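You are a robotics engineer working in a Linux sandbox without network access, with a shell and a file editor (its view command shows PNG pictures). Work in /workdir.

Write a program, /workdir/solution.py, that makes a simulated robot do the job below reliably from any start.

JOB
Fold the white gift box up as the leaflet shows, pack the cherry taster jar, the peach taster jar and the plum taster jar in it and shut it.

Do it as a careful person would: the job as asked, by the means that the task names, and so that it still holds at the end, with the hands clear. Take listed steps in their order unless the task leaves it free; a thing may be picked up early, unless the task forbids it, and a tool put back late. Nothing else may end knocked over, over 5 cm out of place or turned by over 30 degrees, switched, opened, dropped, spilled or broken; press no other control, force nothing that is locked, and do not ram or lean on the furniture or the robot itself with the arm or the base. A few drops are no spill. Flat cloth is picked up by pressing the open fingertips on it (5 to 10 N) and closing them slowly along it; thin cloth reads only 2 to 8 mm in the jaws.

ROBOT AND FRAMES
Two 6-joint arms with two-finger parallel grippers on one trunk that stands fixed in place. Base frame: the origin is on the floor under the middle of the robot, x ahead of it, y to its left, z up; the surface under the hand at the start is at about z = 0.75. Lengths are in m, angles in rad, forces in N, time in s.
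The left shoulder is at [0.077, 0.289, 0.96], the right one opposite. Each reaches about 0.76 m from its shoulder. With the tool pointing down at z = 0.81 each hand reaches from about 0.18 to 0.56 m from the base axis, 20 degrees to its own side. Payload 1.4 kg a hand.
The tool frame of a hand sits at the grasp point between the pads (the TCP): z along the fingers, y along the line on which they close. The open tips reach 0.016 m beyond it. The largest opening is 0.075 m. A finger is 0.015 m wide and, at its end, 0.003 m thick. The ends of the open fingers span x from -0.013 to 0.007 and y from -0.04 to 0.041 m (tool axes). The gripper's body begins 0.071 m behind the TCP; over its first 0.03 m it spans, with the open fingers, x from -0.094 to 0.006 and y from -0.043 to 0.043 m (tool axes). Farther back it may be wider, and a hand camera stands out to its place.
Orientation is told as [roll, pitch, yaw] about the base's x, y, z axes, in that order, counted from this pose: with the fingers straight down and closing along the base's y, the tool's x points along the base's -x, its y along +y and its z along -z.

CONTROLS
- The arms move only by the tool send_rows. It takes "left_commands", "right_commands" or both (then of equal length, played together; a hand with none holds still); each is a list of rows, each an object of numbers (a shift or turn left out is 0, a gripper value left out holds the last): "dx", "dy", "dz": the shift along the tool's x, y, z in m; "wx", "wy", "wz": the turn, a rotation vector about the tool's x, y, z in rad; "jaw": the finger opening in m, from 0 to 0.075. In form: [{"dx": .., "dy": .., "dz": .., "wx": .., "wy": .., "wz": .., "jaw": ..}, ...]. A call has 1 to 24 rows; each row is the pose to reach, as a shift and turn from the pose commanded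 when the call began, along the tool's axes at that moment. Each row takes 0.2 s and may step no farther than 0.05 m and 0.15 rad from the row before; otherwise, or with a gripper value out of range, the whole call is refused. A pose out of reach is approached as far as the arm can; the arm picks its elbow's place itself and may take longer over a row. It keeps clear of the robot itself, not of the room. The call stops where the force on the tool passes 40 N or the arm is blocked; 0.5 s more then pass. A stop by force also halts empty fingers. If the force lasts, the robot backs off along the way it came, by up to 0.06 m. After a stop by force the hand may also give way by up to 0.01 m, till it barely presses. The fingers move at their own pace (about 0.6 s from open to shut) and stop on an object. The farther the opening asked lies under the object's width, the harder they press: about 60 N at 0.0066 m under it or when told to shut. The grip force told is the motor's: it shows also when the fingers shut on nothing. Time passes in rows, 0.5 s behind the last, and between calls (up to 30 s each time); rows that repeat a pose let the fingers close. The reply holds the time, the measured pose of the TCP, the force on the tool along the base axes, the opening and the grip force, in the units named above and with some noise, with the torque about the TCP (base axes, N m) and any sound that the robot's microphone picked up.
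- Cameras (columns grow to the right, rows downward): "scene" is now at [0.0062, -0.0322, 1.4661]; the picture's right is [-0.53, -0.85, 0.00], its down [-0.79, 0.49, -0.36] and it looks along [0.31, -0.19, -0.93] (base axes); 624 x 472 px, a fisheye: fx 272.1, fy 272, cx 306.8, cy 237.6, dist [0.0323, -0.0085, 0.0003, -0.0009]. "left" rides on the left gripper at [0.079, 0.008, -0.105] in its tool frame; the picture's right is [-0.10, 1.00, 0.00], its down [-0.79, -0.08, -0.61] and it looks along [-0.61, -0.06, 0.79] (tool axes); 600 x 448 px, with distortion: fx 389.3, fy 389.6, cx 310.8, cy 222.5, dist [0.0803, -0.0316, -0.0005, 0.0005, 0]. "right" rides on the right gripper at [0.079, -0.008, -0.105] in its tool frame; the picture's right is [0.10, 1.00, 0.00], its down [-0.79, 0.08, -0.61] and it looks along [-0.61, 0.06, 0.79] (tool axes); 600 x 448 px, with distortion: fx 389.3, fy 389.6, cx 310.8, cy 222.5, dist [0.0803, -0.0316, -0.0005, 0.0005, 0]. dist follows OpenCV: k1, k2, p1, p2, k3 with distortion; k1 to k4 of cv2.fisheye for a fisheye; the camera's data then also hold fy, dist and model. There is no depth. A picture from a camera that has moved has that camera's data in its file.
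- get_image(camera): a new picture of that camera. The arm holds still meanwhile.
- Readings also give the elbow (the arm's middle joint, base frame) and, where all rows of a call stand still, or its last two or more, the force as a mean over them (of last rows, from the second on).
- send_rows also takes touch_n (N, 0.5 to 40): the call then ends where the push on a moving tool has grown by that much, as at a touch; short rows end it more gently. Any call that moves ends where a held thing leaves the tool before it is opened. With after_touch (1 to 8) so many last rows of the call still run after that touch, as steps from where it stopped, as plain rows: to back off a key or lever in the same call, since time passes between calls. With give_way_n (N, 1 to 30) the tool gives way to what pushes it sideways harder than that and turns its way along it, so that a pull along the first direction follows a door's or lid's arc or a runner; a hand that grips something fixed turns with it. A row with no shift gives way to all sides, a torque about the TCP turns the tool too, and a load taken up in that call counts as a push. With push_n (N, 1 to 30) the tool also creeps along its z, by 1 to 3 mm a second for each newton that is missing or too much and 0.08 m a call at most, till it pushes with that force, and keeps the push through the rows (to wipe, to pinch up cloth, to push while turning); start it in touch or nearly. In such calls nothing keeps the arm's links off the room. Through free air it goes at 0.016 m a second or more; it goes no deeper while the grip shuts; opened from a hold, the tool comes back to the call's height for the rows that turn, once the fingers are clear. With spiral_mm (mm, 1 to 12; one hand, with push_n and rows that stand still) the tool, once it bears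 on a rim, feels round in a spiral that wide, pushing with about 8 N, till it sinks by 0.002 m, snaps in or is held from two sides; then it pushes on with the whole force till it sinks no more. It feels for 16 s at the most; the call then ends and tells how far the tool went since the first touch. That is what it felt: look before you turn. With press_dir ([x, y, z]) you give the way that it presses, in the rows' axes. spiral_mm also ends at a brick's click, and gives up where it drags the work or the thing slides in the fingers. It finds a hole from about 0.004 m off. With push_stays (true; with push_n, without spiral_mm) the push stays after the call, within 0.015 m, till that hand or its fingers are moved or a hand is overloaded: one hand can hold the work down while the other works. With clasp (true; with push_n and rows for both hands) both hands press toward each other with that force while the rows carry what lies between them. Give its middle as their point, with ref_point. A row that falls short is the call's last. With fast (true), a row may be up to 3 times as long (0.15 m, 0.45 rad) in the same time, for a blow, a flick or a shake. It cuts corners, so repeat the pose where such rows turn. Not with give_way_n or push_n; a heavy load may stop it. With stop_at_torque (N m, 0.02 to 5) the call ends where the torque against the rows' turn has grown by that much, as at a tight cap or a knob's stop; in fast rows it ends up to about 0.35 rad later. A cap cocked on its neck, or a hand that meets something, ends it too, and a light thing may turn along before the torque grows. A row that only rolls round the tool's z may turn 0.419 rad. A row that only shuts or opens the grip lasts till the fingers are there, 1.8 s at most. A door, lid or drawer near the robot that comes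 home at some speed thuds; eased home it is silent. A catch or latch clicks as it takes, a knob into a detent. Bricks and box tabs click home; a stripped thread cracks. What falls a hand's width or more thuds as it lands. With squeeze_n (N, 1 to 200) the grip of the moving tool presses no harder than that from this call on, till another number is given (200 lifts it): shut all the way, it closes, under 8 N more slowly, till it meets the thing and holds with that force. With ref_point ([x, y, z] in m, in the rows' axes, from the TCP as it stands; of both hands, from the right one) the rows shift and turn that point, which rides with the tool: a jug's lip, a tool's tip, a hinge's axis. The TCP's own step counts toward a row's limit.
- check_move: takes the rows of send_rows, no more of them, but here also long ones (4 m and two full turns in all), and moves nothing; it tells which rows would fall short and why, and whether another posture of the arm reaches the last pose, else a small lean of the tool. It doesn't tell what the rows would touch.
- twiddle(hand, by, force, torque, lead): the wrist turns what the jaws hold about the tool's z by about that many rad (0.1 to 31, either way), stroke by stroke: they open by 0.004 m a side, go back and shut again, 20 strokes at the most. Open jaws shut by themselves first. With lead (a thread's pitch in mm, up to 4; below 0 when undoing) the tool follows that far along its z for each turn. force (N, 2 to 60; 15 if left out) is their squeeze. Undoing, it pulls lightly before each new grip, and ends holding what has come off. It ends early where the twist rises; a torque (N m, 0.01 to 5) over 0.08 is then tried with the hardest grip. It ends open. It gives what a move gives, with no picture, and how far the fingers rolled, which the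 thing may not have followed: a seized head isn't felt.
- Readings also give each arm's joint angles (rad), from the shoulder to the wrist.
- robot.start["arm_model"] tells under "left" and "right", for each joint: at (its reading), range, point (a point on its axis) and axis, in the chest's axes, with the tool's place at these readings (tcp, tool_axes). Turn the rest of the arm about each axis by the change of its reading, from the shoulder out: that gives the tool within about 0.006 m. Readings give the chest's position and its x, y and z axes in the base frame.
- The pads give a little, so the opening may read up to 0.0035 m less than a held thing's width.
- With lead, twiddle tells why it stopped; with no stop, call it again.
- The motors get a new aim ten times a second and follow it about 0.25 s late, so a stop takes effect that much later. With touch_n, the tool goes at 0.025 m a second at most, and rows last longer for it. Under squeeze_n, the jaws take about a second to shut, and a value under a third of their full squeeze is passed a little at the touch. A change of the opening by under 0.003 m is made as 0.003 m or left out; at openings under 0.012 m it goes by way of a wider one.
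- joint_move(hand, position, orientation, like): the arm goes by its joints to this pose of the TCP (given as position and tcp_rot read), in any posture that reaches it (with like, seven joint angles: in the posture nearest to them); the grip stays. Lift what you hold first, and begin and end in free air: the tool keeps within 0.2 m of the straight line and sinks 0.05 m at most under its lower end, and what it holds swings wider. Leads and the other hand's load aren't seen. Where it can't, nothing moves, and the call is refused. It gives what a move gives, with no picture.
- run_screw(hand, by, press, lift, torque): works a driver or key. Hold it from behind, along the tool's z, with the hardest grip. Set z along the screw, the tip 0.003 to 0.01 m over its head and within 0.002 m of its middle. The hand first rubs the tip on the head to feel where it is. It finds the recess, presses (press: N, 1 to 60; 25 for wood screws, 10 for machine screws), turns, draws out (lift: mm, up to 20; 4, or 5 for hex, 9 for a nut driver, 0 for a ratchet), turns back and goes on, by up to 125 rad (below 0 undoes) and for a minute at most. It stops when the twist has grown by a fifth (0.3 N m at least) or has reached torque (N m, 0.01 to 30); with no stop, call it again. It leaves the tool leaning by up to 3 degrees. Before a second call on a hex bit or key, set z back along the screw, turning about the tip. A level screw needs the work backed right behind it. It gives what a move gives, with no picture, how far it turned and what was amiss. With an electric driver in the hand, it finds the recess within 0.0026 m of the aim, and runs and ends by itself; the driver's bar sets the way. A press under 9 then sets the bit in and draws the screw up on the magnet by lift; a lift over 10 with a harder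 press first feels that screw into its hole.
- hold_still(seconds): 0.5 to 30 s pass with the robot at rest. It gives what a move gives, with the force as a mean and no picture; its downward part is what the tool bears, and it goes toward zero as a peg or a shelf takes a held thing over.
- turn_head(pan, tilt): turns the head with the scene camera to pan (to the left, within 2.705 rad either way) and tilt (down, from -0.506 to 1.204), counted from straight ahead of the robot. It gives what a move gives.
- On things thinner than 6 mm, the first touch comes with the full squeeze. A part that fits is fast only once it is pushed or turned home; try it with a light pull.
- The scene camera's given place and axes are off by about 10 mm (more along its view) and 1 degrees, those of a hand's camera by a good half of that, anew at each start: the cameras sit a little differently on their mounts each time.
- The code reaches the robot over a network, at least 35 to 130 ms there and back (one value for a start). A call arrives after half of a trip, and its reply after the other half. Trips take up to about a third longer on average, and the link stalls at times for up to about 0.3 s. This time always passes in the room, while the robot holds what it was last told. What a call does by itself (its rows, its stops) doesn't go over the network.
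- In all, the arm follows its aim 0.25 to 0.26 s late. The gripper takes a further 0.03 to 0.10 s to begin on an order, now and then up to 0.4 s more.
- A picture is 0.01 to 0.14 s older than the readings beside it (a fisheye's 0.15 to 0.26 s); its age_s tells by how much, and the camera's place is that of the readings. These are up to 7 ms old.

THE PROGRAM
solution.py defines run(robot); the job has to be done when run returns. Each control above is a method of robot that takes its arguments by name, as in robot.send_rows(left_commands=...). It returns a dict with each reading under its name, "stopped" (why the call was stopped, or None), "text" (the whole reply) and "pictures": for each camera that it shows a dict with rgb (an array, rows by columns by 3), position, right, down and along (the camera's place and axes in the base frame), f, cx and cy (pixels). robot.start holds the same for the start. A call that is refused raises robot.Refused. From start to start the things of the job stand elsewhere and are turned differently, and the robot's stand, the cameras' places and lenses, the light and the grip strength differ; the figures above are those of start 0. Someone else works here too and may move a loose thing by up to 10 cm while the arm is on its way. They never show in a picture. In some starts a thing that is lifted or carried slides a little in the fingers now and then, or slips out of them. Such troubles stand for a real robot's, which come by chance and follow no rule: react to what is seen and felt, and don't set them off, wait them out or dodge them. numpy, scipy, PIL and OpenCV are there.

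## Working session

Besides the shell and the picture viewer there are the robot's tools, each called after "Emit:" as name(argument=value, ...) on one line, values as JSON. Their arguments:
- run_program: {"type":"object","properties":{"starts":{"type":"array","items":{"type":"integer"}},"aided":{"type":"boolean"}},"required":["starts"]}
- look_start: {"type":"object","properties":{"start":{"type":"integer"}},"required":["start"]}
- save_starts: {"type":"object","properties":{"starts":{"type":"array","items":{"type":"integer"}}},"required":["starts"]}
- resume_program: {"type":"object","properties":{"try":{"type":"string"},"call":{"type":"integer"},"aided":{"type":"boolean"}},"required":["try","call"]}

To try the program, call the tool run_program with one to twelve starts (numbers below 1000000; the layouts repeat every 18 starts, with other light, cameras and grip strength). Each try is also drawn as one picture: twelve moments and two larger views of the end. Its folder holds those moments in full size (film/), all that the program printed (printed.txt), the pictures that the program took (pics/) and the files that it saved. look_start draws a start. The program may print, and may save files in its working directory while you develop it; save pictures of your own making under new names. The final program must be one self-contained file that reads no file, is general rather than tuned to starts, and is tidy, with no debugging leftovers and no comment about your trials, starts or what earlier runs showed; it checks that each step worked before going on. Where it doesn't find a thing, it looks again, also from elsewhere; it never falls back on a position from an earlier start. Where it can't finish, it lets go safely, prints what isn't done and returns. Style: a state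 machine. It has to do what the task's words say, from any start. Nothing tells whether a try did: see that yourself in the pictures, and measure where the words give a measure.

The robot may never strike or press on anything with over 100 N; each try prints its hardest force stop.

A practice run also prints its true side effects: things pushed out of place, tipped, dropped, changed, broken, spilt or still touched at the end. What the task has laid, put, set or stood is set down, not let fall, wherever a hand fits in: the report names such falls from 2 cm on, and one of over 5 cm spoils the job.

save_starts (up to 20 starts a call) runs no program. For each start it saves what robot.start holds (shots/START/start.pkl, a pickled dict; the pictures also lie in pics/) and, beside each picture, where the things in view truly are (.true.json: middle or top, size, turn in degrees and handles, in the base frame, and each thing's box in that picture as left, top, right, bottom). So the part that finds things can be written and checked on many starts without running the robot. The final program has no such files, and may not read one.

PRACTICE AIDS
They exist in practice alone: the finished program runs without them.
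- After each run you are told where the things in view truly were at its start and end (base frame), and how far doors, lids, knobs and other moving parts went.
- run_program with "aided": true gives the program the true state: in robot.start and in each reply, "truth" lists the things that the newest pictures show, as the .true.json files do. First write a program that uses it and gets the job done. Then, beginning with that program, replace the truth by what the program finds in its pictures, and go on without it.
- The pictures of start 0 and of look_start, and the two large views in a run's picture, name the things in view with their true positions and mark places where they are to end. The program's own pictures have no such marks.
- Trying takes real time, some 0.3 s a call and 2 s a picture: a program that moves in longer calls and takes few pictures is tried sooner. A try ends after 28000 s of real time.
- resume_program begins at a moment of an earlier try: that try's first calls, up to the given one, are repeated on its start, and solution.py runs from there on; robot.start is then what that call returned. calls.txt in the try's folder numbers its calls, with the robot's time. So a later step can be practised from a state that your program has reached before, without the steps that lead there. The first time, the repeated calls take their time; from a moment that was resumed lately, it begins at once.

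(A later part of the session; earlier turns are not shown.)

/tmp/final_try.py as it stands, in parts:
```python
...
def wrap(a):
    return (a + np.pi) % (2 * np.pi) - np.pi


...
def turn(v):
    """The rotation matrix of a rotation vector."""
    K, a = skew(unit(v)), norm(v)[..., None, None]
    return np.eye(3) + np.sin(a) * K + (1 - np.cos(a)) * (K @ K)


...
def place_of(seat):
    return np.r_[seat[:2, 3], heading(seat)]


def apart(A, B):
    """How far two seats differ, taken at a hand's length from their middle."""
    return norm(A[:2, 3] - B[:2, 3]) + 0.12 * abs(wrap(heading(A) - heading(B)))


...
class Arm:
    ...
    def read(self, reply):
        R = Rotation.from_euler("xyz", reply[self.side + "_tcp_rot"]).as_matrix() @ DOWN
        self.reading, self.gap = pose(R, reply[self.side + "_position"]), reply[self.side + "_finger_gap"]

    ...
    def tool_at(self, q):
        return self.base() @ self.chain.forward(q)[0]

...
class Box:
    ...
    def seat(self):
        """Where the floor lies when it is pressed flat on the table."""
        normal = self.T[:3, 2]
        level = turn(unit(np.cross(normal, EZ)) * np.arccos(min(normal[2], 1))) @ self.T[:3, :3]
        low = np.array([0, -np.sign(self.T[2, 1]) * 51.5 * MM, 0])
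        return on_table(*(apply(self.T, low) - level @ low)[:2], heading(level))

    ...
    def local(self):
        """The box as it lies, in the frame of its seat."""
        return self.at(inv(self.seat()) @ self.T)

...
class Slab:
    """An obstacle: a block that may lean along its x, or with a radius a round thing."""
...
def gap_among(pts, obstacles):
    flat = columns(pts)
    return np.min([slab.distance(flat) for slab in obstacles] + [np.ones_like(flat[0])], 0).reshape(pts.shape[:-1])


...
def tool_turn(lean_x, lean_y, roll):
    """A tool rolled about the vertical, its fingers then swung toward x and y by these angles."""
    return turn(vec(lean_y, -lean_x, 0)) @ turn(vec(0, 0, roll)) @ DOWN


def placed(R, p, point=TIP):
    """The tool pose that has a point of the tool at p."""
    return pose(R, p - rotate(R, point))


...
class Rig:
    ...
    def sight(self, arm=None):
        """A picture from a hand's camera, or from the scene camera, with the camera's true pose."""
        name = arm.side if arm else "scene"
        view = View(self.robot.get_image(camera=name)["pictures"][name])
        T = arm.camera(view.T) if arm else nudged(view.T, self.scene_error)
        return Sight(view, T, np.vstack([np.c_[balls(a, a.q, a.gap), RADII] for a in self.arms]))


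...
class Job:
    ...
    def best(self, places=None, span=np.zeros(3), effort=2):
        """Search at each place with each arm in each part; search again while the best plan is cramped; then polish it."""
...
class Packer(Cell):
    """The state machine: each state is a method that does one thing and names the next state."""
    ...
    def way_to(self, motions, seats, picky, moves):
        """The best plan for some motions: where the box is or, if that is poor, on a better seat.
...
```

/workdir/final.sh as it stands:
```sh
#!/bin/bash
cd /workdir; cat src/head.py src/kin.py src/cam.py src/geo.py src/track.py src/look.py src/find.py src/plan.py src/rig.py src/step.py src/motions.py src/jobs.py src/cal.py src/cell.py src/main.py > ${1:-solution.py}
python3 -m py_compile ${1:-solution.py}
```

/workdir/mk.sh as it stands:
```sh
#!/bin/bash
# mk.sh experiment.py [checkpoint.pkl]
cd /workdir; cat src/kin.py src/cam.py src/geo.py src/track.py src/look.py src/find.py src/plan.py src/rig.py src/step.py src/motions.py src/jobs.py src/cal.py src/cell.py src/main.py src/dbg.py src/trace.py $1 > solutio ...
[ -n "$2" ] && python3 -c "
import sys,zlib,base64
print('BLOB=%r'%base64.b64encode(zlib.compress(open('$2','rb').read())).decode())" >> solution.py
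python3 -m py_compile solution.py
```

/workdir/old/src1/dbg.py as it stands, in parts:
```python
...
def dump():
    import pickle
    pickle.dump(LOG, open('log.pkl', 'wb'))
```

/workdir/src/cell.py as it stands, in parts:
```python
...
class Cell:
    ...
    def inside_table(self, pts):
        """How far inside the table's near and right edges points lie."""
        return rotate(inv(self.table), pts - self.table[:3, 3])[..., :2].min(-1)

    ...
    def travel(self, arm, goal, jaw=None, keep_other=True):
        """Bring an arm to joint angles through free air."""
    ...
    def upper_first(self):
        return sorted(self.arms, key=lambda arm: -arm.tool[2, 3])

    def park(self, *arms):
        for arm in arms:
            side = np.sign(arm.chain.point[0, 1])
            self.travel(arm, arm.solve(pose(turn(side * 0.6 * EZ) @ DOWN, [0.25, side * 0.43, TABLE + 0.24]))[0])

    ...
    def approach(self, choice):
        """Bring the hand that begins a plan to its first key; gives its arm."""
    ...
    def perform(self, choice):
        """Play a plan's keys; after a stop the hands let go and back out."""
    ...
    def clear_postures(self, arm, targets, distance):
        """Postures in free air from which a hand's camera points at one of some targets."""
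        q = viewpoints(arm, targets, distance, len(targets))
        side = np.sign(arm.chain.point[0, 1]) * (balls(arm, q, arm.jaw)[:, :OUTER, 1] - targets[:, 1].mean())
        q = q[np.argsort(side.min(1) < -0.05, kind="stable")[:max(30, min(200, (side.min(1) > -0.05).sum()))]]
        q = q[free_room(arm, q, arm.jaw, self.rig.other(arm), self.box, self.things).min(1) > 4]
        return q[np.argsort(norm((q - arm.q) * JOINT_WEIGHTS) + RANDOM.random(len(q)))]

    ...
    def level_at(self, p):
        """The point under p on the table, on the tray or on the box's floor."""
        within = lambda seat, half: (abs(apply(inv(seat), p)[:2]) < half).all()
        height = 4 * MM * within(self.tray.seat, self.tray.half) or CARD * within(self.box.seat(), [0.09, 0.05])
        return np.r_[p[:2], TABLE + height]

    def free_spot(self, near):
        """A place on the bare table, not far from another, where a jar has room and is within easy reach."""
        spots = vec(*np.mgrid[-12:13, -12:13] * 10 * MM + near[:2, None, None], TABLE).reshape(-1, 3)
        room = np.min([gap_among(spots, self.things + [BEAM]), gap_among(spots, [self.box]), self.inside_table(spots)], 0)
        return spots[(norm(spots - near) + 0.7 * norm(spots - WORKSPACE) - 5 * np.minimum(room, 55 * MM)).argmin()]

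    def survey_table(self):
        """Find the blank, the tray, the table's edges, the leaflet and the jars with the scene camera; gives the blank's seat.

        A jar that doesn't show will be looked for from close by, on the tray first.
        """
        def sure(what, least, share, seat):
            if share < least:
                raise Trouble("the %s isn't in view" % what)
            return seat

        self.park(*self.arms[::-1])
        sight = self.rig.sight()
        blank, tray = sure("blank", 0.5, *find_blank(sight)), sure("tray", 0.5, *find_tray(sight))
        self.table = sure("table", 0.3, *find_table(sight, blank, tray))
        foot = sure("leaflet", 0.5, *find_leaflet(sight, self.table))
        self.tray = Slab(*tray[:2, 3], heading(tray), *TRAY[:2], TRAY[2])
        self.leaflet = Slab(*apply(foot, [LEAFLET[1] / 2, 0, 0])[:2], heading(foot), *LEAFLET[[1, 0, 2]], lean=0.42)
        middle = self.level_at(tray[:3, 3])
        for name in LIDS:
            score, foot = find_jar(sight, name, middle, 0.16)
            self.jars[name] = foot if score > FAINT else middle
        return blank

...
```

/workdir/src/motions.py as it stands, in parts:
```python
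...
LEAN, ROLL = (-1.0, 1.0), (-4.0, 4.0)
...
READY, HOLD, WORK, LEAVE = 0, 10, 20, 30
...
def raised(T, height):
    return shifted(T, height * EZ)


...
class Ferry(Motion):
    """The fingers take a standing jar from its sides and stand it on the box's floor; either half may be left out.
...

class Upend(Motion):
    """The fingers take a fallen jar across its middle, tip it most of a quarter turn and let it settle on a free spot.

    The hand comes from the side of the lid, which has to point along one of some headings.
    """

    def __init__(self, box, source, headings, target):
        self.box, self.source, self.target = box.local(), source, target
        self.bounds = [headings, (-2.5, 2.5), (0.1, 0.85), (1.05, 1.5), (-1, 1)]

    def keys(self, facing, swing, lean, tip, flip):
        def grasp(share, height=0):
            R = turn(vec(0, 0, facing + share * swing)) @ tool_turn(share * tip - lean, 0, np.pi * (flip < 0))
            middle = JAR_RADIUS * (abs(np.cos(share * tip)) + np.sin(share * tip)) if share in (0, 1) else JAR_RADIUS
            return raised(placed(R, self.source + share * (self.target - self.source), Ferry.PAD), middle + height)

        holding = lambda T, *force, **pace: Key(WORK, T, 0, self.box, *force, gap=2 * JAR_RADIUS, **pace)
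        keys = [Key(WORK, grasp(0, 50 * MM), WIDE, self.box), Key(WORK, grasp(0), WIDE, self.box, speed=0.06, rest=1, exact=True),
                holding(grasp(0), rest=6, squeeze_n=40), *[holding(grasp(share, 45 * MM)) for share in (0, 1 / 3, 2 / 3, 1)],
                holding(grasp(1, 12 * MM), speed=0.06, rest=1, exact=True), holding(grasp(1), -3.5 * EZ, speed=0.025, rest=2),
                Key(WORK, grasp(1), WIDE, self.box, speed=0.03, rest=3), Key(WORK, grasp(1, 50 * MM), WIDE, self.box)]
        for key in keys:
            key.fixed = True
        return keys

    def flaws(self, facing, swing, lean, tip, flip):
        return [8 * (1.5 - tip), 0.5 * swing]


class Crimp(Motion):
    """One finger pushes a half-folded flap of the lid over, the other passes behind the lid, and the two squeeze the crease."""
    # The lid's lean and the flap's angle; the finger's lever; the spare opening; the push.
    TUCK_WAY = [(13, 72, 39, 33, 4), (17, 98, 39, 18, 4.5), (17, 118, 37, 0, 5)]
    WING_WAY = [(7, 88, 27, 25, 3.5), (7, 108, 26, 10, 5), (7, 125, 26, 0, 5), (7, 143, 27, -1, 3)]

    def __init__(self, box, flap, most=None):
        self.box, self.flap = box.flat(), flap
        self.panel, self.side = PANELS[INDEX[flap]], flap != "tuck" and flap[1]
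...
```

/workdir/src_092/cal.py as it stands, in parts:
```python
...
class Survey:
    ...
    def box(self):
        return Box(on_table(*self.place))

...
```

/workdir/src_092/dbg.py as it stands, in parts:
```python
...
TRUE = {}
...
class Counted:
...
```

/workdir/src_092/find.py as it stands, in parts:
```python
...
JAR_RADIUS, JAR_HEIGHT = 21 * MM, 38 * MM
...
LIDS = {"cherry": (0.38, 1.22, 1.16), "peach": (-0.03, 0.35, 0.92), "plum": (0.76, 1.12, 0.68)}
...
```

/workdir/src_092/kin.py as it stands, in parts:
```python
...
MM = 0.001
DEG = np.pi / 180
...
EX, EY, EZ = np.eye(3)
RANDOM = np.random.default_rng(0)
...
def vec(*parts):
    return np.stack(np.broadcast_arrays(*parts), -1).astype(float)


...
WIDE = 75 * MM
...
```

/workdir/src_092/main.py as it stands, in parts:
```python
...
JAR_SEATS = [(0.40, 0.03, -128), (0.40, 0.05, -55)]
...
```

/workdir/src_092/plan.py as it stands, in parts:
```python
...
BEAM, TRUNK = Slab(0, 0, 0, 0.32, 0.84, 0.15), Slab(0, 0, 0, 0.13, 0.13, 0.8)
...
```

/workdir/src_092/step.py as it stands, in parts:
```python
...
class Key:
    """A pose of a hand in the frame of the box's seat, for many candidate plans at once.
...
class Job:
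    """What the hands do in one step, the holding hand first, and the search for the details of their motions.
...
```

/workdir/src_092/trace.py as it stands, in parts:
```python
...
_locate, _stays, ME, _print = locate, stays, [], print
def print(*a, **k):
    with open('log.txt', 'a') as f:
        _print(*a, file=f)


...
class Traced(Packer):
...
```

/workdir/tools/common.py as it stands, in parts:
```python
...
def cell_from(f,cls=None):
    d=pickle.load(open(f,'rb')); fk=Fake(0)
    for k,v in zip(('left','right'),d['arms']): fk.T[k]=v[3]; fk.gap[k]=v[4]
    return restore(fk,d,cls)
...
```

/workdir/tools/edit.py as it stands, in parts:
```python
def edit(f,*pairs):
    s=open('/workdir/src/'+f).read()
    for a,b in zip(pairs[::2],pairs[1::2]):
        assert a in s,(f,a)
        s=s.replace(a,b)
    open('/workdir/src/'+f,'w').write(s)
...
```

```bash
cd /workdir; cat > /tmp/ed.py <<'E'
exec(open('/workdir/tools/edit.py').read())
edit('cell.py', '''        room = np.min([gap_among(spots, self.things + [BEAM]), gap_among(spots, [self.box]), self.inside_table(spots)], 0)
''', '''        box = Slab(*place_of(self.box.seat()), 0.2, 0.2, 0.1)
        room = np.minimum(gap_among(spots - EZ, self.things + [BEAM, box]), self.inside_table(spots))
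''')
E
python3 /tmp/ed.py; cat > tools/upend.py <<'E'
exec(open('/workdir/tools/common.py').read())
c=cell_from('/workdir/runs/092_start173/cp537.pkl'); c.wanted='plum'
rng=np.random.default_rng(int(sys.argv[1]))
for i in range(int(sys.argv[2])):
    p=c.level_at(rng.uniform([0.27,-0.38,0],[0.56,-0.03,0])); h=rng.uniform(-np.pi,np.pi); t=time.time()
    spot=c.free_spot(p)
    ch=Job(c,Upend(c.box,p,(h,h),spot)).best()
    print(p[:2].round(2),int(h/DEG),'->',spot[:2].round(2),ch.arms[0].side,'cost %.0f room %.2f'%(ch.cost,ch.room),ch.x[1:5].round(2),'%.1fs'%(time.time()-t))
E
OMP_NUM_THREADS=1 python3 tools/upend.py 0 30
```

```text
Traceback (most recent call last):
  File "/workdir/tools/upend.py", line 7, in <module>
    ch=Job(c,Upend(c.box,p,(h,h),spot)).best()
  File "<string>", line 121, in best
  File "<string>", line 111, in search
  File "<string>", line 100, in guesses
  File "<string>", line 44, in keys
  File "<string>", line 376, in keys
  File "<string>", line 373, in grasp
  File "<string>", line 14, in raised
ValueError: operands could not be broadcast together with shapes (1600,) (3,) 
```

```bash
cd /workdir; cat > /tmp/ed.py <<'E'
exec(open('/workdir/tools/edit.py').read())
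edit('motions.py', '''            middle = JAR_RADIUS * (abs(np.cos(share * tip)) + np.sin(share * tip)) if share in (0, 1) else JAR_RADIUS
            return raised(placed(R, self.source + share * (self.target - self.source), Ferry.PAD), middle + height)
''', '''            height = height + JAR_RADIUS * (np.cos(share * tip) + np.sin(share * tip))
            return placed(R, self.source + share * (self.target - self.source) + vec(0, 0, height), Ferry.PAD)
''')
E
python3 /tmp/ed.py; OMP_NUM_THREADS=1 python3 tools/upend.py 0 30
```

```text
[ 0.45 -0.29] -174 -> [ 0.45 -0.29] right cost 2 room 1.22 [-1.26  0.76  1.34 -0.52] 0.6s
[ 0.51 -0.06] 82 -> [ 0.51 -0.02] left cost 423 room -3.34 [-0.77  0.6   1.12  0.81] 1.7s
[ 0.43 -0.05] -179 -> [ 0.49 -0.02] left cost 62 room -0.52 [ 1.35  0.67  1.27 -0.26] 1.8s
[ 0.52 -0.37] -116 -> [ 0.52 -0.37] right cost 2 room 1.22 [ 0.23  0.76  1.34 -0.68] 0.9s
[ 0.52 -0.19] -27 -> [ 0.51 -0.26] right cost 315 room -1.20 [0.38 0.1  1.05 0.14] 1.2s
[ 0.28 -0.34] 52 -> [ 0.28 -0.34] right cost 2 room 1.19 [0.19 0.54 1.33 0.86] 0.6s
[ 0.45 -0.25] 173 -> [ 0.45 -0.26] right cost 5 room 0.70 [-0.94  0.75  1.34 -0.01] 1.2s
[ 0.47 -0.15] -39 -> [ 0.45 -0.25] right cost 31 room 0.23 [0.56 0.33 1.17 0.17] 1.2s
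[ 0.31 -0.13] -68 -> [ 0.26 -0.1 ] right cost 20 room 0.00 [-0.96  0.81  1.33 -0.47] 1.1s
[ 0.41 -0.07] -51 -> [ 0.49 -0.02] right cost 45 room -0.20 [1.   0.46 1.27 0.7 ] 1.2s
[ 0.44 -0.27] -58 -> [ 0.44 -0.27] right cost 2 room 1.19 [0.75 0.54 1.33 0.48] 0.6s
[ 0.38 -0.07] 44 -> [ 0.48 -0.02] left cost 73 room -0.53 [-0.22  0.5   1.05 -0.5 ] 1.7s
[ 0.29 -0.09] -93 -> [ 0.25 -0.09] right cost 57 room -0.49 [-0.65  0.79  1.3  -0.17] 1.6s
[ 0.52 -0.36] -125 -> [ 0.52 -0.36] right cost 2 room 1.22 [ 0.42  0.76  1.34 -0.04] 0.6s
[ 0.4 -0.1] -161 -> [ 0.48 -0.02] left cost 21 room 0.32 [0.94 0.51 1.31 0.94] 1.6s
[ 0.39 -0.31] 28 -> [ 0.39 -0.31] right cost 4 room 1.08 [0.02 0.49 1.29 0.77] 0.6s
[ 0.36 -0.14] 159 -> [ 0.36 -0.24] right cost 36 room 0.00 [-0.09  0.82  1.39 -0.12] 1.1s
[ 0.38 -0.34] 153 -> [ 0.38 -0.34] right cost 2 room 1.22 [-0.48  0.76  1.34 -0.75] 0.6s
[ 0.4  -0.05] -26 -> [ 0.48 -0.03] right cost 45 room -0.22 [0.47 0.43 1.24 0.19] 1.1s
[ 0.45 -0.03] -14 -> [ 0.48 -0.02] right cost 98 room -0.43 [0.27 0.1  1.05 0.29] 1.3s
[ 0.49 -0.21] 102 -> [ 0.48 -0.26] right cost 45 room -0.21 [-0.09  0.45  1.26  0.79] 1.4s
[ 0.39 -0.12] 155 -> [ 0.48 -0.02] right cost 38 room 0.00 [-0.68  0.82  1.31 -0.28] 2.0s
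[ 0.3  -0.12] 168 -> [ 0.25 -0.11] right cost 137 room -0.72 [-1.38  0.38  1.05 -0.41] 1.7s
[ 0.27 -0.08] 164 -> [ 0.25 -0.09] right cost 87 room -0.51 [-1.13  0.16  1.05  0.28] 2.1s
[ 0.31 -0.04] 116 -> [ 0.25 -0.08] left cost 111 room -0.20 [ 1.23  0.49  1.05 -0.4 ] 2.2s
[ 0.41 -0.3 ] 152 -> [ 0.41 -0.3 ] right cost 2 room 1.22 [-0.5   0.76  1.34 -0.55] 0.9s
[ 0.35 -0.19] 155 -> [ 0.33 -0.24] right cost 56 room -0.50 [ 0.01  0.79  1.37 -0.18] 1.2s
[ 0.28 -0.12] -169 -> [ 0.25 -0.12] left cost 90 room -0.27 [0.48 0.16 1.05 0.73] 1.6s
[ 0.48 -0.37] 4 -> [ 0.48 -0.37] right cost 18 room 0.59 [0.07 0.19 1.05 0.59] 1.1s
[ 0.54 -0.36] -155 -> [ 0.54 -0.36] right cost 2 room 1.21 [ 1.1   0.76  1.34 -0.74] 0.6s
```

```bash
cd /workdir; cat > /tmp/ed.py <<'E'
exec(open('/workdir/tools/edit.py').read())
import re
s=open('/workdir/src/motions.py').read()
a=s.index('class Upend'); b=s.index('class Crimp')
s=s[:a]+'''class Upend(Motion):
    """The fingers take a fallen jar across its middle, tip it most of a quarter turn and let it settle on a free spot.

    The hand comes from the side of the lid, which points along one of some headings.
    """
    PAD = vec(-1, 0, 8) * MM

    def __init__(self, cell, source, headings):
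        self.cell, self.box, self.source = cell, cell.box.local(), source
        self.bounds = [(-0.12, 0.12), (-0.12, 0.12), headings, (-2.5, 2.5), (0.1, 0.9), (1.0, 1.5), (-1, 1)]

    def keys(self, dx, dy, facing, swing, lean, tip, flip):
        def grasp(share, height=0):
            R = turn(vec(0, 0, facing + share * swing)) @ tool_turn(share * tip - lean, 0, np.pi * (flip < 0))
            height = height + JAR_RADIUS * (np.cos(share * tip) + np.sin(share * tip))
            return placed(R, self.source + vec(share * dx, share * dy, height), self.PAD)

        holding = lambda T, *force, **pace: Key(WORK, T, 0, self.box, *force, gap=2 * JAR_RADIUS, **pace)
        keys = [Key(WORK, grasp(0, 40 * MM), WIDE, self.box), Key(WORK, grasp(0), WIDE, self.box, speed=0.06, rest=1, exact=True),
                holding(grasp(0), rest=6, squeeze_n=40), *[holding(grasp(share, 30 * MM)) for share in (0, 1 / 3, 2 / 3, 1)],
                holding(grasp(1, 10 * MM), speed=0.06, rest=1, exact=True), holding(grasp(1), -3.5 * EZ, speed=0.025, rest=2),
                Key(WORK, grasp(1), 62 * MM, self.box, speed=0.03, rest=3), Key(WORK, grasp(1, 40 * MM), 62 * MM, self.box)]
        for key in keys:
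            key.fixed = True
        return keys

    def flaws(self, dx, dy, facing, swing, lean, tip, flip):
        return [10 * dx, 10 * dy, 0.5 * swing, 8 * (1.5 - tip)]

    def rooms(self, dx, dy, *_):
        spot = self.source + vec(dx, dy, -1)
        return [abs(gap_among(spot, self.cell.things)) / (20 * MM) - 0.7, self.cell.inside_table(spot) / (30 * MM) - 1]


'''+s[b:]
open('/workdir/src/motions.py','w').write(s)
s=open('/workdir/src/cell.py').read()
a=s.index('    def free_spot'); b=s.index('    def survey_table')
open('/workdir/src/cell.py','w').write(s[:a]+s[b:])
E
python3 /tmp/ed.py; cat > tools/upend.py <<'E'
exec(open('/workdir/tools/common.py').read())
c=cell_from('/workdir/runs/092_start173/cp537.pkl'); c.wanted='plum'
rng=np.random.default_rng(int(sys.argv[1]))
for i in range(int(sys.argv[2])):
    p=c.level_at(rng.uniform([0.27,-0.38,0],[0.56,-0.03,0])); h=rng.uniform(-np.pi,np.pi); t=time.time()
    ch=c.way_to([Upend(c,p,(h,h))],JAR_SEATS,False,0)
    print(p[:2].round(2),'%4d'%int(h/DEG),'rim %3d'%(gap_among(p-EZ,[c.tray])*1000),ch.arms[0].side[0],'cost %.0f room %.2f'%(ch.cost,ch.room),ch.x[[0,1,3,4,5,6]].round(2),'moved' if apart(ch.seat,c.box.seat())>MM else '','%.1fs'%(time.time()-t))
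E
OMP_NUM_THREADS=1 python3 tools/upend.py 0 30
```

```text
[ 0.45 -0.29] -174 rim  87 r cost 1 room 1.33 [-0.01  0.01 -1.2   0.78  1.38 -0.93]  0.8s
[ 0.51 -0.06]   82 rim  21 l cost 4 room 0.83 [-0.04  0.08 -0.43  0.58  1.34  0.6 ]  1.6s
[ 0.43 -0.05] -179 rim  22 l cost 18 room 0.11 [ 0.02  0.02  1.05  0.62  1.25 -0.12]  12.3s
[ 0.52 -0.37] -116 rim 163 r cost 1 room 1.33 [-0.    0.01  0.25  0.78  1.38 -0.47]  0.6s
[ 0.52 -0.19]  -27 rim -13 r cost 330 room -1.77 [-0.01 -0.06  0.43  0.1   1.01  0.48]  7.8s
[ 0.28 -0.34]   52 rim 153 r cost 1 room 1.31 [ 0.   -0.    0.16  0.57  1.38  0.35]  0.6s
[ 0.45 -0.25]  173 rim  48 r cost 2 room 0.86 [-0.01  0.   -0.89  0.78  1.38 -0.4 ]  1.3s
[ 0.47 -0.15]  -39 rim -46 r cost 10 room 0.73 [-0.06  0.01  0.48  0.32  1.21  0.1 ]  1.3s
[ 0.31 -0.13]  -68 rim  -4 r cost 4 room 0.73 [ 0.04 -0.01  0.18  0.53  1.36  0.28]  1.2s
[ 0.41 -0.07]  -51 rim   5 r cost 15 room 0.24 [0.06 0.04 0.09 0.46 1.3  0.22]  8.0s
[ 0.44 -0.27]  -58 rim  70 r cost 1 room 1.31 [-0.   -0.01  0.66  0.57  1.38  0.63]  0.7s
[ 0.38 -0.07]   44 rim   2 l cost 23 room 0.12 [-0.05  0.07 -0.13  0.51  1.15 -0.51]  9.5s
[ 0.29 -0.09]  -93 rim  13 r cost 15 room 0.11 [-0.03 -0.02 -0.44  0.79  1.34 -0.73]  10.6s
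[ 0.52 -0.36] -125 rim 154 r cost 1 room 1.33 [-0.    0.    0.42  0.78  1.38 -0.58]  1.0s
[ 0.4 -0.1] -161 rim -28 l cost 5 room 0.73 [-0.02 -0.01  0.63  0.5   1.34  0.92]  2.4s
[ 0.39 -0.31]   28 rim 117 r cost 3 room 1.15 [-0.   -0.    0.01  0.49  1.32  0.85]  0.8s
[ 0.36 -0.14]  159 rim -44 r cost 5 room 0.59 [-0.01 -0.09 -0.15  0.8   1.43 -0.93]  2.0s
[ 0.38 -0.34]  153 rim 151 r cost 1 room 1.33 [-0.01  0.   -0.44  0.78  1.38 -0.18]  0.8s
[ 0.4  -0.05]  -26 rim  26 r cost 16 room 0.23 [-0.03  0.03  1.19  0.42  1.27  0.93]  10.1s
[ 0.45 -0.03]  -14 rim  45 r cost 46 room 0.01 [ 0.02 -0.    0.15  0.1   1.    0.1 ]  8.1s
[ 0.49 -0.21]  102 rim   4 r cost 15 room 0.10 [-0.   -0.04  0.    0.75  1.36 -0.73]  7.6s
[ 0.39 -0.12]  155 rim -50 r cost 6 room 0.59 [-0.   -0.02 -0.76  0.8   1.4  -0.72]  1.8s
[ 0.3  -0.12]  168 rim   1 r cost 63 room -0.36 [-0.03 -0.09 -0.25  0.3   1.   -0.67]  8.2s
[ 0.27 -0.08]  164 rim  34 r cost 74 room -0.48 [-0.01 -0.03 -0.86  0.1   1.    0.83]  8.6s
[ 0.31 -0.04]  116 rim  25 l cost 8 room 1.32 [-0.01  0.05 -1.05  0.78  1.38 -0.67] moved 3.3s
[ 0.41 -0.3 ]  152 rim 104 r cost 1 room 1.33 [-0.01  0.   -0.48  0.78  1.38 -0.53]  0.7s
[ 0.35 -0.19]  155 rim   2 r cost 14 room 0.11 [-0.   -0.04 -0.01  0.78  1.38 -0.76]  8.0s
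[ 0.28 -0.12] -169 rim  22 l cost 69 room -0.26 [-0.02 -0.03  0.99  0.1   1.    0.51]  8.7s
[ 0.48 -0.37]    4 rim 173 r cost 15 room 0.78 [0.   0.02 0.02 0.17 1.05 0.25]  1.2s
[ 0.54 -0.36] -155 rim 150 r cost 1 room 1.33 [-0.02  0.    0.96  0.78  1.38 -0.76]  0.6s
```

```bash
cd /workdir; cat > exp/e53.py <<'E'
HEAD = {}


def jar_truth():
    return {k: dict(t, heading=HEAD.get(k)) for k in LIDS for n, t in TRUE.items() if isinstance(n, str) and k in n and 'centre' in t}


def keep_sight(c, s, tag):
    d = dict(view=dict(s.view.__dict__, rgb=cv2.imencode('.jpg', s.view.rgb, [1, 98])[1]), T=s.T, hidden=zlib.compress((s.hidden > 0).tobytes()),
             true=jar_truth(), tag=tag, box=(c.box.T, c.box.angles), true_box=TRUE.get('box'), tray=c.tray.seat, table=c.table, leaflet=c.leaflet.seat)
    pickle.dump(d, open('jar%d.pkl' % c.rig.robot.n, 'wb'))


def run(robot):
    c = Traced(Counted(robot))
    c.STOP = lambda c: c.calibrated
    Packer.run(c)
    rng = np.random.default_rng(int(abs(c.box.T[0, 3]) * 1e6))
    def after(name):
        c.park(*c.upper_first())
        s = c.rig.sight(); keep_sight(c, s, 'scene')
        t = jar_truth()[name]
        c.jars[name] = c.level_at(np.array(t['centre']))
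        return t
    for name in LIDS:
        try:
            c.wanted = name
            for _ in range(8):
                m = Upend(c, c.jars[name], ROLL)
                d = rng.uniform(-0.1, 0.1, 2)
                m.bounds[:2] = [(v - 0.03, v + 0.03) for v in d]
                h = rng.uniform(-np.pi, np.pi); m.bounds[2] = (h - 0.5, h + 0.5); m.bounds[5] = (1.25, 1.5)
                ch = Job(c, m).best(effort=0)
                if ch.room > 0.4: break
            c.approach(ch); c.perform(ch)
            HEAD[name] = float(wrap(ch.x[2] + ch.x[3] + np.pi))
            t = after(name)
            _print(name, 'laid', t['centre'], t['tilt'], 'h%d' % (HEAD[name] / DEG))
        except Exception:
            _print(traceback.format_exc()[-200:])
    c.wanted = None
    for name in list(LIDS) * 2:
        place = c.jars[name]
        arm = c.arms[int(place[1] < 0.1)]
        q = c.clear_postures(arm, place + 0.02 * RANDOM.normal(size=(4000, 3)), (0.25, 0.33))
        if len(q):
            c.travel(arm, min(q, key=lambda q: (arm.tool_at(q) @ arm.mount)[2, 2] + 0.15 * rng.random()), keep_other=False)
            keep_sight(c, c.rig.sight(arm), arm.side)
    for name in LIDS:
        try:
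            c.wanted = name
            if jar_truth()[name]['tilt'] < 45: continue
            ch = Job(c, Upend(c, c.jars[name] * [1, 1, 1] + [0.012, -0.005, 0] * np.array(0), (HEAD[name],) * 2)).best()
            if ch.room < 0:
                _print(name, 'no way', ch.room); continue
            arm = c.approach(ch); keep_sight(c, c.rig.sight(arm), 'near')
        except Exception:
            _print(traceback.format_exc()[-200:])
E
./mk.sh exp/e53.py
```

```text
(no output)
```

Emit:
run_program(starts=[146,151,152,155,160], aided=true)

```text
start 146: the program ran to its end; ended at 263 s after 113 calls; force stops 0; side effects: none; picture: runs/094_start146/film.png
truly, at the start (base frame, m): white gift box middle [0.389, 0.171, 0.751], turned -64.0 degrees; cherry taster jar middle [0.385, -0.25, 0.773], turned -68.0 degrees; white gift box inside top [0.393, 0.173, 0.753], turned -64.0 degrees; peach taster jar middle [0.459, -0.22, 0.773], turned -68.0 degrees; plum taster jar middle [0.533, -0.189, 0.773], turned -68.0 degrees; white gift box front wall middle [0.315, 0.136, 0.751], turned to 0.0 degrees (shut 90.0, open 0.0); white gift box right front ear middle [0.365, 0.035, 0.751], turned to -0.0 degrees (shut 90.0, open 0.0); white gift box right outer wall middle [0.443, 0.06, 0.751], turned to -0.0 degrees (shut 90.0, open 0.0); white gift box left front ear middle [0.267, 0.238, 0.751], turned to -0.0 degrees (shut 90.0, open 0.0); white gift box right wall top middle [0.458, 0.029, 0.751], turned to -0.0 degrees (shut 90.0, open 0.0); white gift box back wall middle [0.463, 0.207, 0.751], turned to -0.0 degrees (shut 90.0, open 0.0); white gift box left outer wall middle [0.335, 0.283, 0.751], turned to -0.0 degrees (shut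 90.0, open 0.0); white gift box right inner wall middle [0.472, 0.0, 0.751], turned to -0.0 degrees (shut 90.0, open 0.0); white gift box right back ear middle [0.51, 0.105, 0.751], turned to 0.0 degrees (shut 90.0, open 0.0); white gift box left wall top middle [0.32, 0.313, 0.751], turned to -0.0 degrees (shut 90.0, open 0.0); white gift box left back ear middle [0.412, 0.308, 0.751], turned to 0.0 degrees (shut 90.0, open 0.0)
truly, at the end (base frame, m): white gift box middle [0.389, 0.171, 0.751], turned -64.0 degrees; cherry taster jar middle [0.381, -0.268, 0.775], turned 40.0 degrees; white gift box inside top [0.393, 0.173, 0.753], turned -64.0 degrees; peach taster jar middle [0.481, -0.229, 0.775], turned -155.0 degrees; plum taster jar middle [0.495, -0.178, 0.775], turned 9.0 degrees; taster jar tray middle [0.459, -0.22, 0.755], turned -67.0 degrees; white gift box right inner wall middle [0.472, 0.0, 0.751], turned to -0.0 degrees (shut 90.0, open 0.0); white gift box right wall top middle [0.458, 0.029, 0.751], turned to -0.0 degrees (shut 90.0, open 0.0); white gift box right outer wall middle [0.443, 0.06, 0.751], turned to -0.0 degrees (shut 90.0, open 0.0); white gift box left inner wall middle [0.306, 0.343, 0.751], turned to -0.0 degrees (shut 90.0, open 0.0); white gift box right front ear middle [0.365, 0.035, 0.751], turned to -0.0 degrees (shut 90.0, open 0.0); white gift box left wall top middle [0.32, 0.313, 0.751], turned to -0.0 degrees (shut 90.0, open 0.0); white gift box right back ear middle [0.51, 0.105, 0.751], turned to 0.0 degrees (shut 90.0, open 0.0); white gift box left outer wall middle [0.335, 0.283, 0.751], turned to -0.0 degrees (shut 90.0, open 0.0); white gift box left back ear middle [0.412, 0.308, 0.751], turned to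 0.0 degrees (shut 90.0, open 0.0); white gift box left front ear middle [0.267, 0.238, 0.751], turned to -0.0 degrees (shut 90.0, open 0.0)
truly, parts that move: white gift box front wall turns from 90 (shut) to 0 (open) degrees: 0 at the start, 0 to 0 on the way, 0 at the end; white gift box right front ear turns from 90 (shut) to 0 (open) degrees: -0 at the start, -0 to -0 on the way, -0 at the end; white gift box right outer wall turns from 90 (shut) to 0 (open) degrees: -0 at the start, -0 to -0 on the way, -0 at the end; white gift box left front ear turns from 90 (shut) to 0 (open) degrees: -0 at the start, -0 to -0 on the way, -0 at the end; white gift box right wall top turns from 90 (shut) to 0 (open) degrees: -0 at the start, -0 to -0 on the way, -0 at the end; white gift box back wall turns from 90 (shut) to 0 (open) degrees: -0 at the start, -0 to -0 on the way, -0 at the end; white gift box left outer wall turns from 90 (shut) to 0 (open) degrees: -0 at the start, -0 to -0 on the way, -0 at the end; white gift box right inner wall turns from 90 (shut) to 0 (open) degrees: -0 at the start, -0 to -0 on the way, -0 at the end
cherry laid [0.381, -0.268, 0.775] 90 h128
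peach laid [0.481, -0.229, 0.775] 90 h-65
plum laid [0.495, -0.178, 0.775] 90 h98

start 151: the program ran to its end; ended at 247 s after 113 calls; force stops 0; side effects: none; picture: runs/094_start151/film.png
truly, at the start (base frame, m): white gift box middle [0.417, 0.014, 0.751], turned -27.0 degrees; cherry taster jar middle [0.608, -0.286, 0.773], turned 62.0 degrees; white gift box inside top [0.419, 0.018, 0.753], turned -27.0 degrees; peach taster jar middle [0.537, -0.249, 0.773], turned 62.0 degrees; plum taster jar middle [0.466, -0.211, 0.773], turned 62.0 degrees; white gift box left wall top middle [0.277, 0.087, 0.751], turned to -0.0 degrees (shut 90.0, open 0.0); white gift box left outer wall middle [0.307, 0.071, 0.751], turned to -0.0 degrees (shut 90.0, open 0.0); white gift box left front ear middle [0.28, -0.006, 0.751], turned to -0.0 degrees (shut 90.0, open 0.0); white gift box left inner wall middle [0.248, 0.102, 0.751], turned to -0.0 degrees (shut 90.0, open 0.0); white gift box left back ear middle [0.354, 0.137, 0.751], turned to 0.0 degrees (shut 90.0, open 0.0); white gift box front wall middle [0.38, -0.058, 0.751], turned to 0.0 degrees (shut 90.0, open 0.0); white gift box back wall middle [0.455, 0.087, 0.751], turned to -0.0 degrees (shut 90.0, open 0.0); white gift box left lid wing middle [0.399, 0.207, 0.751], turned to 0.0 degrees (shut 90.0, open 0.0); white gift box right front ear middle [0.48, -0.109, 0.751], turned to -0.0 degrees (shut 90.0, open 0.0); taster jar tray middle [0.537, -0.249, 0.755], turned 62.0 degrees; white gift box lid middle [0.492, 0.159, 0.751], turned to -0.0 degrees (shut 90.0, open 0.0)
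truly, at the end (base frame, m): white gift box middle [0.417, 0.014, 0.751], turned -27.0 degrees; cherry taster jar middle [0.529, -0.368, 0.771], turned -14.0 degrees; white gift box inside top [0.419, 0.018, 0.753], turned -27.0 degrees; peach taster jar middle [0.551, -0.296, 0.775], turned -14.0 degrees; plum taster jar middle [0.508, -0.266, 0.775], turned -81.0 degrees; taster jar tray middle [0.537, -0.249, 0.755], turned 62.0 degrees; white gift box right front ear middle [0.48, -0.109, 0.751], turned to -0.0 degrees (shut 90.0, open 0.0); white gift box right inner wall middle [0.587, -0.073, 0.751], turned to -0.0 degrees (shut 90.0, open 0.0); white gift box right wall top middle [0.558, -0.058, 0.751], turned to -0.0 degrees (shut 90.0, open 0.0); white gift box right outer wall middle [0.528, -0.042, 0.751], turned to -0.0 degrees (shut 90.0, open 0.0); white gift box front wall middle [0.38, -0.058, 0.751], turned to 0.0 degrees (shut 90.0, open 0.0); white gift box right back ear middle [0.554, 0.034, 0.751], turned to 0.0 degrees (shut 90.0, open 0.0); white gift box left lid wing middle [0.399, 0.207, 0.751], turned to 0.0 degrees (shut 90.0, open 0.0); white gift box left front ear middle [0.28, -0.006, 0.751], turned to -0.0 degrees (shut 90.0, open 0.0); white gift box back wall middle [0.455, 0.087, 0.751], turned to -0.0 degrees (shut 90.0, open 0.0); white gift box left back ear middle [0.354, 0.137, 0.751], turned to 0.0 degrees (shut 90.0, open 0.0)
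truly, parts that move: white gift box left wall top turns from 90 (shut) to 0 (open) degrees: -0 at the start, -0 to -0 on the way, -0 at the end; white gift box left outer wall turns from 90 (shut) to 0 (open) degrees: -0 at the start, -0 to -0 on the way, -0 at the end; white gift box left front ear turns from 90 (shut) to 0 (open) degrees: -0 at the start, -0 to -0 on the way, -0 at the end; white gift box left inner wall turns from 90 (shut) to 0 (open) degrees: -0 at the start, -0 to -0 on the way, -0 at the end; white gift box left back ear turns from 90 (shut) to 0 (open) degrees: 0 at the start, 0 to 0 on the way, 0 at the end; white gift box front wall turns from 90 (shut) to 0 (open) degrees: 0 at the start, 0 to 0 on the way, 0 at the end; white gift box back wall turns from 90 (shut) to 0 (open) degrees: -0 at the start, -0 to -0 on the way, -0 at the end; white gift box left lid wing turns from 90 (shut) to 0 (open) degrees: 0 at the start, 0 to 0 on the way, 0 at the end
cherry laid [0.529, -0.368, 0.771] 90 h-103
peach laid [0.551, -0.296, 0.775] 90 h-104
plum laid [0.508, -0.266, 0.775] 90 h-169
peach no way -0.8849240512122923

start 152: the program ran to its end; ended at 277 s after 118 calls; force stops 0; side effects: none; picture: runs/094_start152/film.png
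truly, at the start (base frame, m): white gift box middle [0.363, 0.217, 0.751], turned -66.0 degrees; cherry taster jar middle [0.473, -0.068, 0.773], turned -140.0 degrees; white gift box inside top [0.367, 0.218, 0.753], turned -66.0 degrees; peach taster jar middle [0.524, -0.129, 0.773], turned -140.0 degrees; plum taster jar middle [0.575, -0.191, 0.773], turned -140.0 degrees; white gift box front wall middle [0.288, 0.184, 0.751], turned to 0.0 degrees (shut 90.0, open 0.0); white gift box right front ear middle [0.335, 0.081, 0.751], turned to -0.0 degrees (shut 90.0, open 0.0); white gift box back wall middle [0.438, 0.25, 0.751], turned to -0.0 degrees (shut 90.0, open 0.0); white gift box right outer wall middle [0.413, 0.103, 0.751], turned to -0.0 degrees (shut 90.0, open 0.0); white gift box left front ear middle [0.244, 0.287, 0.751], turned to -0.0 degrees (shut 90.0, open 0.0); white gift box left outer wall middle [0.313, 0.33, 0.751], turned to -0.0 degrees (shut 90.0, open 0.0); white gift box right wall top middle [0.427, 0.072, 0.751], turned to -0.0 degrees (shut 90.0, open 0.0); white gift box right back ear middle [0.482, 0.146, 0.751], turned to 0.0 degrees (shut 90.0, open 0.0); white gift box left back ear middle [0.391, 0.352, 0.751], turned to 0.0 degrees (shut 90.0, open 0.0); white gift box left wall top middle [0.299, 0.361, 0.751], turned to -0.0 degrees (shut 90.0, open 0.0); white gift box right inner wall middle [0.44, 0.042, 0.751], turned to -0.0 degrees (shut 90.0, open 0.0)
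truly, at the end (base frame, m): white gift box middle [0.363, 0.217, 0.751], turned -66.0 degrees; cherry taster jar middle [0.437, -0.098, 0.775], turned 132.0 degrees; white gift box inside top [0.367, 0.218, 0.753], turned -66.0 degrees; peach taster jar middle [0.469, -0.055, 0.775], turned -154.0 degrees; plum taster jar middle [0.519, -0.149, 0.775], turned -165.0 degrees; taster jar tray middle [0.519, -0.133, 0.755], turned -138.0 degrees; white gift box right inner wall middle [0.44, 0.042, 0.751], turned to -0.0 degrees (shut 90.0, open 0.0); white gift box left inner wall middle [0.286, 0.391, 0.751], turned to -0.0 degrees (shut 90.0, open 0.0); white gift box right wall top middle [0.427, 0.072, 0.751], turned to -0.0 degrees (shut 90.0, open 0.0); white gift box left wall top middle [0.299, 0.361, 0.751], turned to -0.0 degrees (shut 90.0, open 0.0); white gift box left outer wall middle [0.313, 0.33, 0.751], turned to -0.0 degrees (shut 90.0, open 0.0); white gift box right outer wall middle [0.413, 0.103, 0.751], turned to -0.0 degrees (shut 90.0, open 0.0); white gift box left front ear middle [0.244, 0.287, 0.751], turned to -0.0 degrees (shut 90.0, open 0.0); white gift box left back ear middle [0.391, 0.352, 0.751], turned to 0.0 degrees (shut 90.0, open 0.0); white gift box right front ear middle [0.335, 0.081, 0.751], turned to -0.0 degrees (shut 90.0, open 0.0); white gift box right back ear middle [0.482, 0.146, 0.751], turned to 0.0 degrees (shut 90.0, open 0.0)
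truly, parts that move: white gift box front wall turns from 90 (shut) to 0 (open) degrees: 0 at the start, 0 to 0 on the way, 0 at the end; white gift box right front ear turns from 90 (shut) to 0 (open) degrees: -0 at the start, -0 to -0 on the way, -0 at the end; white gift box back wall turns from 90 (shut) to 0 (open) degrees: -0 at the start, -0 to -0 on the way, -0 at the end; white gift box right outer wall turns from 90 (shut) to 0 (open) degrees: -0 at the start, -0 to -0 on the way, -0 at the end; white gift box left front ear turns from 90 (shut) to 0 (open) degrees: -0 at the start, -0 to -0 on the way, -0 at the end; white gift box left outer wall turns from 90 (shut) to 0 (open) degrees: -0 at the start, -0 to -0 on the way, -0 at the end; white gift box right wall top turns from 90 (shut) to 0 (open) degrees: -0 at the start, -0 to -0 on the way, -0 at the end; white gift box right back ear turns from 90 (shut) to 0 (open) degrees: 0 at the start, 0 to 0 on the way, 0 at the end
cherry laid [0.466, -0.106, 0.775] 90 h-143
peach laid [0.469, -0.055, 0.775] 90 h116
plum laid [0.519, -0.149, 0.775] 90 h-75

start 155: the program ran to its end; ended at 266 s after 120 calls; force stops 0; side effects: none; picture: runs/094_start155/film.png
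truly, at the start (base frame, m): white gift box middle [0.34, 0.17, 0.751], turned -64.0 degrees; cherry taster jar middle [0.503, -0.14, 0.773], turned 85.0 degrees; white gift box inside top [0.344, 0.171, 0.753], turned -64.0 degrees; peach taster jar middle [0.424, -0.133, 0.773], turned 85.0 degrees; plum taster jar middle [0.344, -0.127, 0.773], turned 85.0 degrees; white gift box front wall middle [0.267, 0.134, 0.751], turned to 0.0 degrees (shut 90.0, open 0.0); white gift box right front ear middle [0.317, 0.033, 0.751], turned to -0.0 degrees (shut 90.0, open 0.0); white gift box left front ear middle [0.218, 0.235, 0.751], turned to -0.0 degrees (shut 90.0, open 0.0); white gift box right outer wall middle [0.395, 0.058, 0.751], turned to -0.0 degrees (shut 90.0, open 0.0); white gift box right wall top middle [0.41, 0.028, 0.751], turned to -0.0 degrees (shut 90.0, open 0.0); white gift box left outer wall middle [0.286, 0.281, 0.751], turned to -0.0 degrees (shut 90.0, open 0.0); white gift box back wall middle [0.414, 0.206, 0.751], turned to -0.0 degrees (shut 90.0, open 0.0); white gift box right inner wall middle [0.424, -0.002, 0.751], turned to -0.0 degrees (shut 90.0, open 0.0); white gift box right back ear middle [0.462, 0.104, 0.751], turned to 0.0 degrees (shut 90.0, open 0.0); white gift box left wall top middle [0.271, 0.311, 0.751], turned to -0.0 degrees (shut 90.0, open 0.0); white gift box left back ear middle [0.363, 0.306, 0.751], turned to 0.0 degrees (shut 90.0, open 0.0)
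truly, at the end (base frame, m): white gift box middle [0.34, 0.17, 0.751], turned -64.0 degrees; cherry taster jar middle [0.502, -0.037, 0.771], turned 46.0 degrees; white gift box inside top [0.344, 0.171, 0.753], turned -64.0 degrees; peach taster jar middle [0.453, -0.13, 0.775], turned 39.0 degrees; plum taster jar middle [0.253, -0.083, 0.771], turned -5.0 degrees; white gift box right front ear middle [0.317, 0.033, 0.751], turned to -0.0 degrees (shut 90.0, open 0.0); taster jar tray middle [0.424, -0.133, 0.755], turned 85.0 degrees; white gift box right inner wall middle [0.424, -0.002, 0.751], turned to -0.0 degrees (shut 90.0, open 0.0); white gift box right wall top middle [0.41, 0.028, 0.751], turned to -0.0 degrees (shut 90.0, open 0.0); white gift box right outer wall middle [0.395, 0.058, 0.751], turned to -0.0 degrees (shut 90.0, open 0.0); white gift box front wall middle [0.267, 0.134, 0.751], turned to 0.0 degrees (shut 90.0, open 0.0); white gift box left inner wall middle [0.256, 0.341, 0.751], turned to -0.0 degrees (shut 90.0, open 0.0); white gift box left wall top middle [0.271, 0.311, 0.751], turned to -0.0 degrees (shut 90.0, open 0.0); white gift box left outer wall middle [0.286, 0.281, 0.751], turned to -0.0 degrees (shut 90.0, open 0.0); white gift box left back ear middle [0.363, 0.306, 0.751], turned to 0.0 degrees (shut 90.0, open 0.0); white gift box right back ear middle [0.462, 0.104, 0.751], turned to 0.0 degrees (shut 90.0, open 0.0)
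truly, parts that move: white gift box front wall turns from 90 (shut) to 0 (open) degrees: 0 at the start, 0 to 0 on the way, 0 at the end; white gift box right front ear turns from 90 (shut) to 0 (open) degrees: -0 at the start, -0 to -0 on the way, -0 at the end; white gift box left front ear turns from 90 (shut) to 0 (open) degrees: -0 at the start, -0 to -0 on the way, -0 at the end; white gift box right outer wall turns from 90 (shut) to 0 (open) degrees: -0 at the start, -0 to -0 on the way, -0 at the end; white gift box right wall top turns from 90 (shut) to 0 (open) degrees: -0 at the start, -0 to -0 on the way, -0 at the end; white gift box left outer wall turns from 90 (shut) to 0 (open) degrees: -0 at the start, -0 to -0 on the way, -0 at the end; white gift box back wall turns from 90 (shut) to 0 (open) degrees: -0 at the start, -0 to -0 on the way, -0 at the end; white gift box right inner wall turns from 90 (shut) to 0 (open) degrees: -0 at the start, -0 to -0 on the way, -0 at the end
cherry laid [0.502, -0.037, 0.771] 90 h135
peach laid [0.453, -0.13, 0.775] 90 h128
plum laid [0.253, -0.083, 0.771] 90 h-94

start 160: the program ran to its end; ended at 261 s after 112 calls; force stops 0; side effects: none; picture: runs/094_start160/film.png
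truly, at the start (base frame, m): white gift box middle [0.325, 0.271, 0.751], turned -96.0 degrees; cherry taster jar middle [0.452, -0.12, 0.773], turned 121.0 degrees; white gift box inside top [0.329, 0.271, 0.753], turned -96.0 degrees; peach taster jar middle [0.383, -0.161, 0.773], turned 121.0 degrees; plum taster jar middle [0.315, -0.202, 0.773], turned 121.0 degrees; white gift box right outer wall middle [0.312, 0.148, 0.751], turned to -0.0 degrees (shut 90.0, open 0.0); white gift box right front ear middle [0.233, 0.168, 0.751], turned to -0.0 degrees (shut 90.0, open 0.0); white gift box right wall top middle [0.309, 0.114, 0.751], turned to -0.0 degrees (shut 90.0, open 0.0); white gift box right inner wall middle [0.305, 0.082, 0.751], turned to -0.0 degrees (shut 90.0, open 0.0); white gift box right back ear middle [0.393, 0.151, 0.751], turned to 0.0 degrees (shut 90.0, open 0.0); white gift box front wall middle [0.244, 0.28, 0.751], turned to 0.0 degrees (shut 90.0, open 0.0); white gift box back wall middle [0.407, 0.263, 0.751], turned to -0.0 degrees (shut 90.0, open 0.0); white gift box right lid wing middle [0.476, 0.15, 0.751], turned to 0.0 degrees (shut 90.0, open 0.0); white gift box lid middle [0.487, 0.254, 0.751], turned to -0.0 degrees (shut 90.0, open 0.0); white gift box left front ear middle [0.257, 0.392, 0.751], turned to -0.0 degrees (shut 90.0, open 0.0); white gift box left outer wall middle [0.338, 0.395, 0.751], turned to -0.0 degrees (shut 90.0, open 0.0)
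truly, at the end (base frame, m): white gift box middle [0.325, 0.271, 0.751], turned -96.0 degrees; cherry taster jar middle [0.51, -0.193, 0.771], turned -176.0 degrees; white gift box inside top [0.329, 0.271, 0.753], turned -96.0 degrees; peach taster jar middle [0.291, -0.105, 0.771], turned 150.0 degrees; plum taster jar middle [0.389, -0.177, 0.775], turned 35.0 degrees; taster jar tray middle [0.383, -0.161, 0.755], turned 121.0 degrees; white gift box left front ear middle [0.257, 0.392, 0.751], turned to -0.0 degrees (shut 90.0, open 0.0); white gift box left wall top middle [0.342, 0.428, 0.751], turned to -0.0 degrees (shut 90.0, open 0.0); white gift box left outer wall middle [0.338, 0.395, 0.751], turned to -0.0 degrees (shut 90.0, open 0.0); white gift box left inner wall middle [0.345, 0.461, 0.751], turned to -0.0 degrees (shut 90.0, open 0.0); white gift box right inner wall middle [0.305, 0.082, 0.751], turned to -0.0 degrees (shut 90.0, open 0.0); white gift box front wall middle [0.244, 0.28, 0.751], turned to 0.0 degrees (shut 90.0, open 0.0); white gift box left back ear middle [0.417, 0.375, 0.751], turned to 0.0 degrees (shut 90.0, open 0.0); white gift box right wall top middle [0.309, 0.114, 0.751], turned to -0.0 degrees (shut 90.0, open 0.0); white gift box right back ear middle [0.393, 0.151, 0.751], turned to 0.0 degrees (shut 90.0, open 0.0); white gift box back wall middle [0.407, 0.263, 0.751], turned to -0.0 degrees (shut 90.0, open 0.0)
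truly, parts that move: white gift box right outer wall turns from 90 (shut) to 0 (open) degrees: -0 at the start, -0 to -0 on the way, -0 at the end; white gift box right front ear turns from 90 (shut) to 0 (open) degrees: -0 at the start, -0 to -0 on the way, -0 at the end; white gift box right wall top turns from 90 (shut) to 0 (open) degrees: -0 at the start, -0 to -0 on the way, -0 at the end; white gift box right inner wall turns from 90 (shut) to 0 (open) degrees: -0 at the start, -0 to -0 on the way, -0 at the end; white gift box right back ear turns from 90 (shut) to 0 (open) degrees: 0 at the start, 0 to 0 on the way, 0 at the end; white gift box front wall turns from 90 (shut) to 0 (open) degrees: 0 at the start, 0 to 0 on the way, 0 at the end; white gift box back wall turns from 90 (shut) to 0 (open) degrees: -0 at the start, -0 to -0 on the way, -0 at the end; white gift box right lid wing turns from 90 (shut) to 0 (open) degrees: 0 at the start, 0 to 0 on the way, 0 at the end
cherry laid [0.51, -0.193, 0.771] 90 h94
peach laid [0.291, -0.105, 0.771] 90 h-120
plum laid [0.389, -0.177, 0.775] 90 h-55
```

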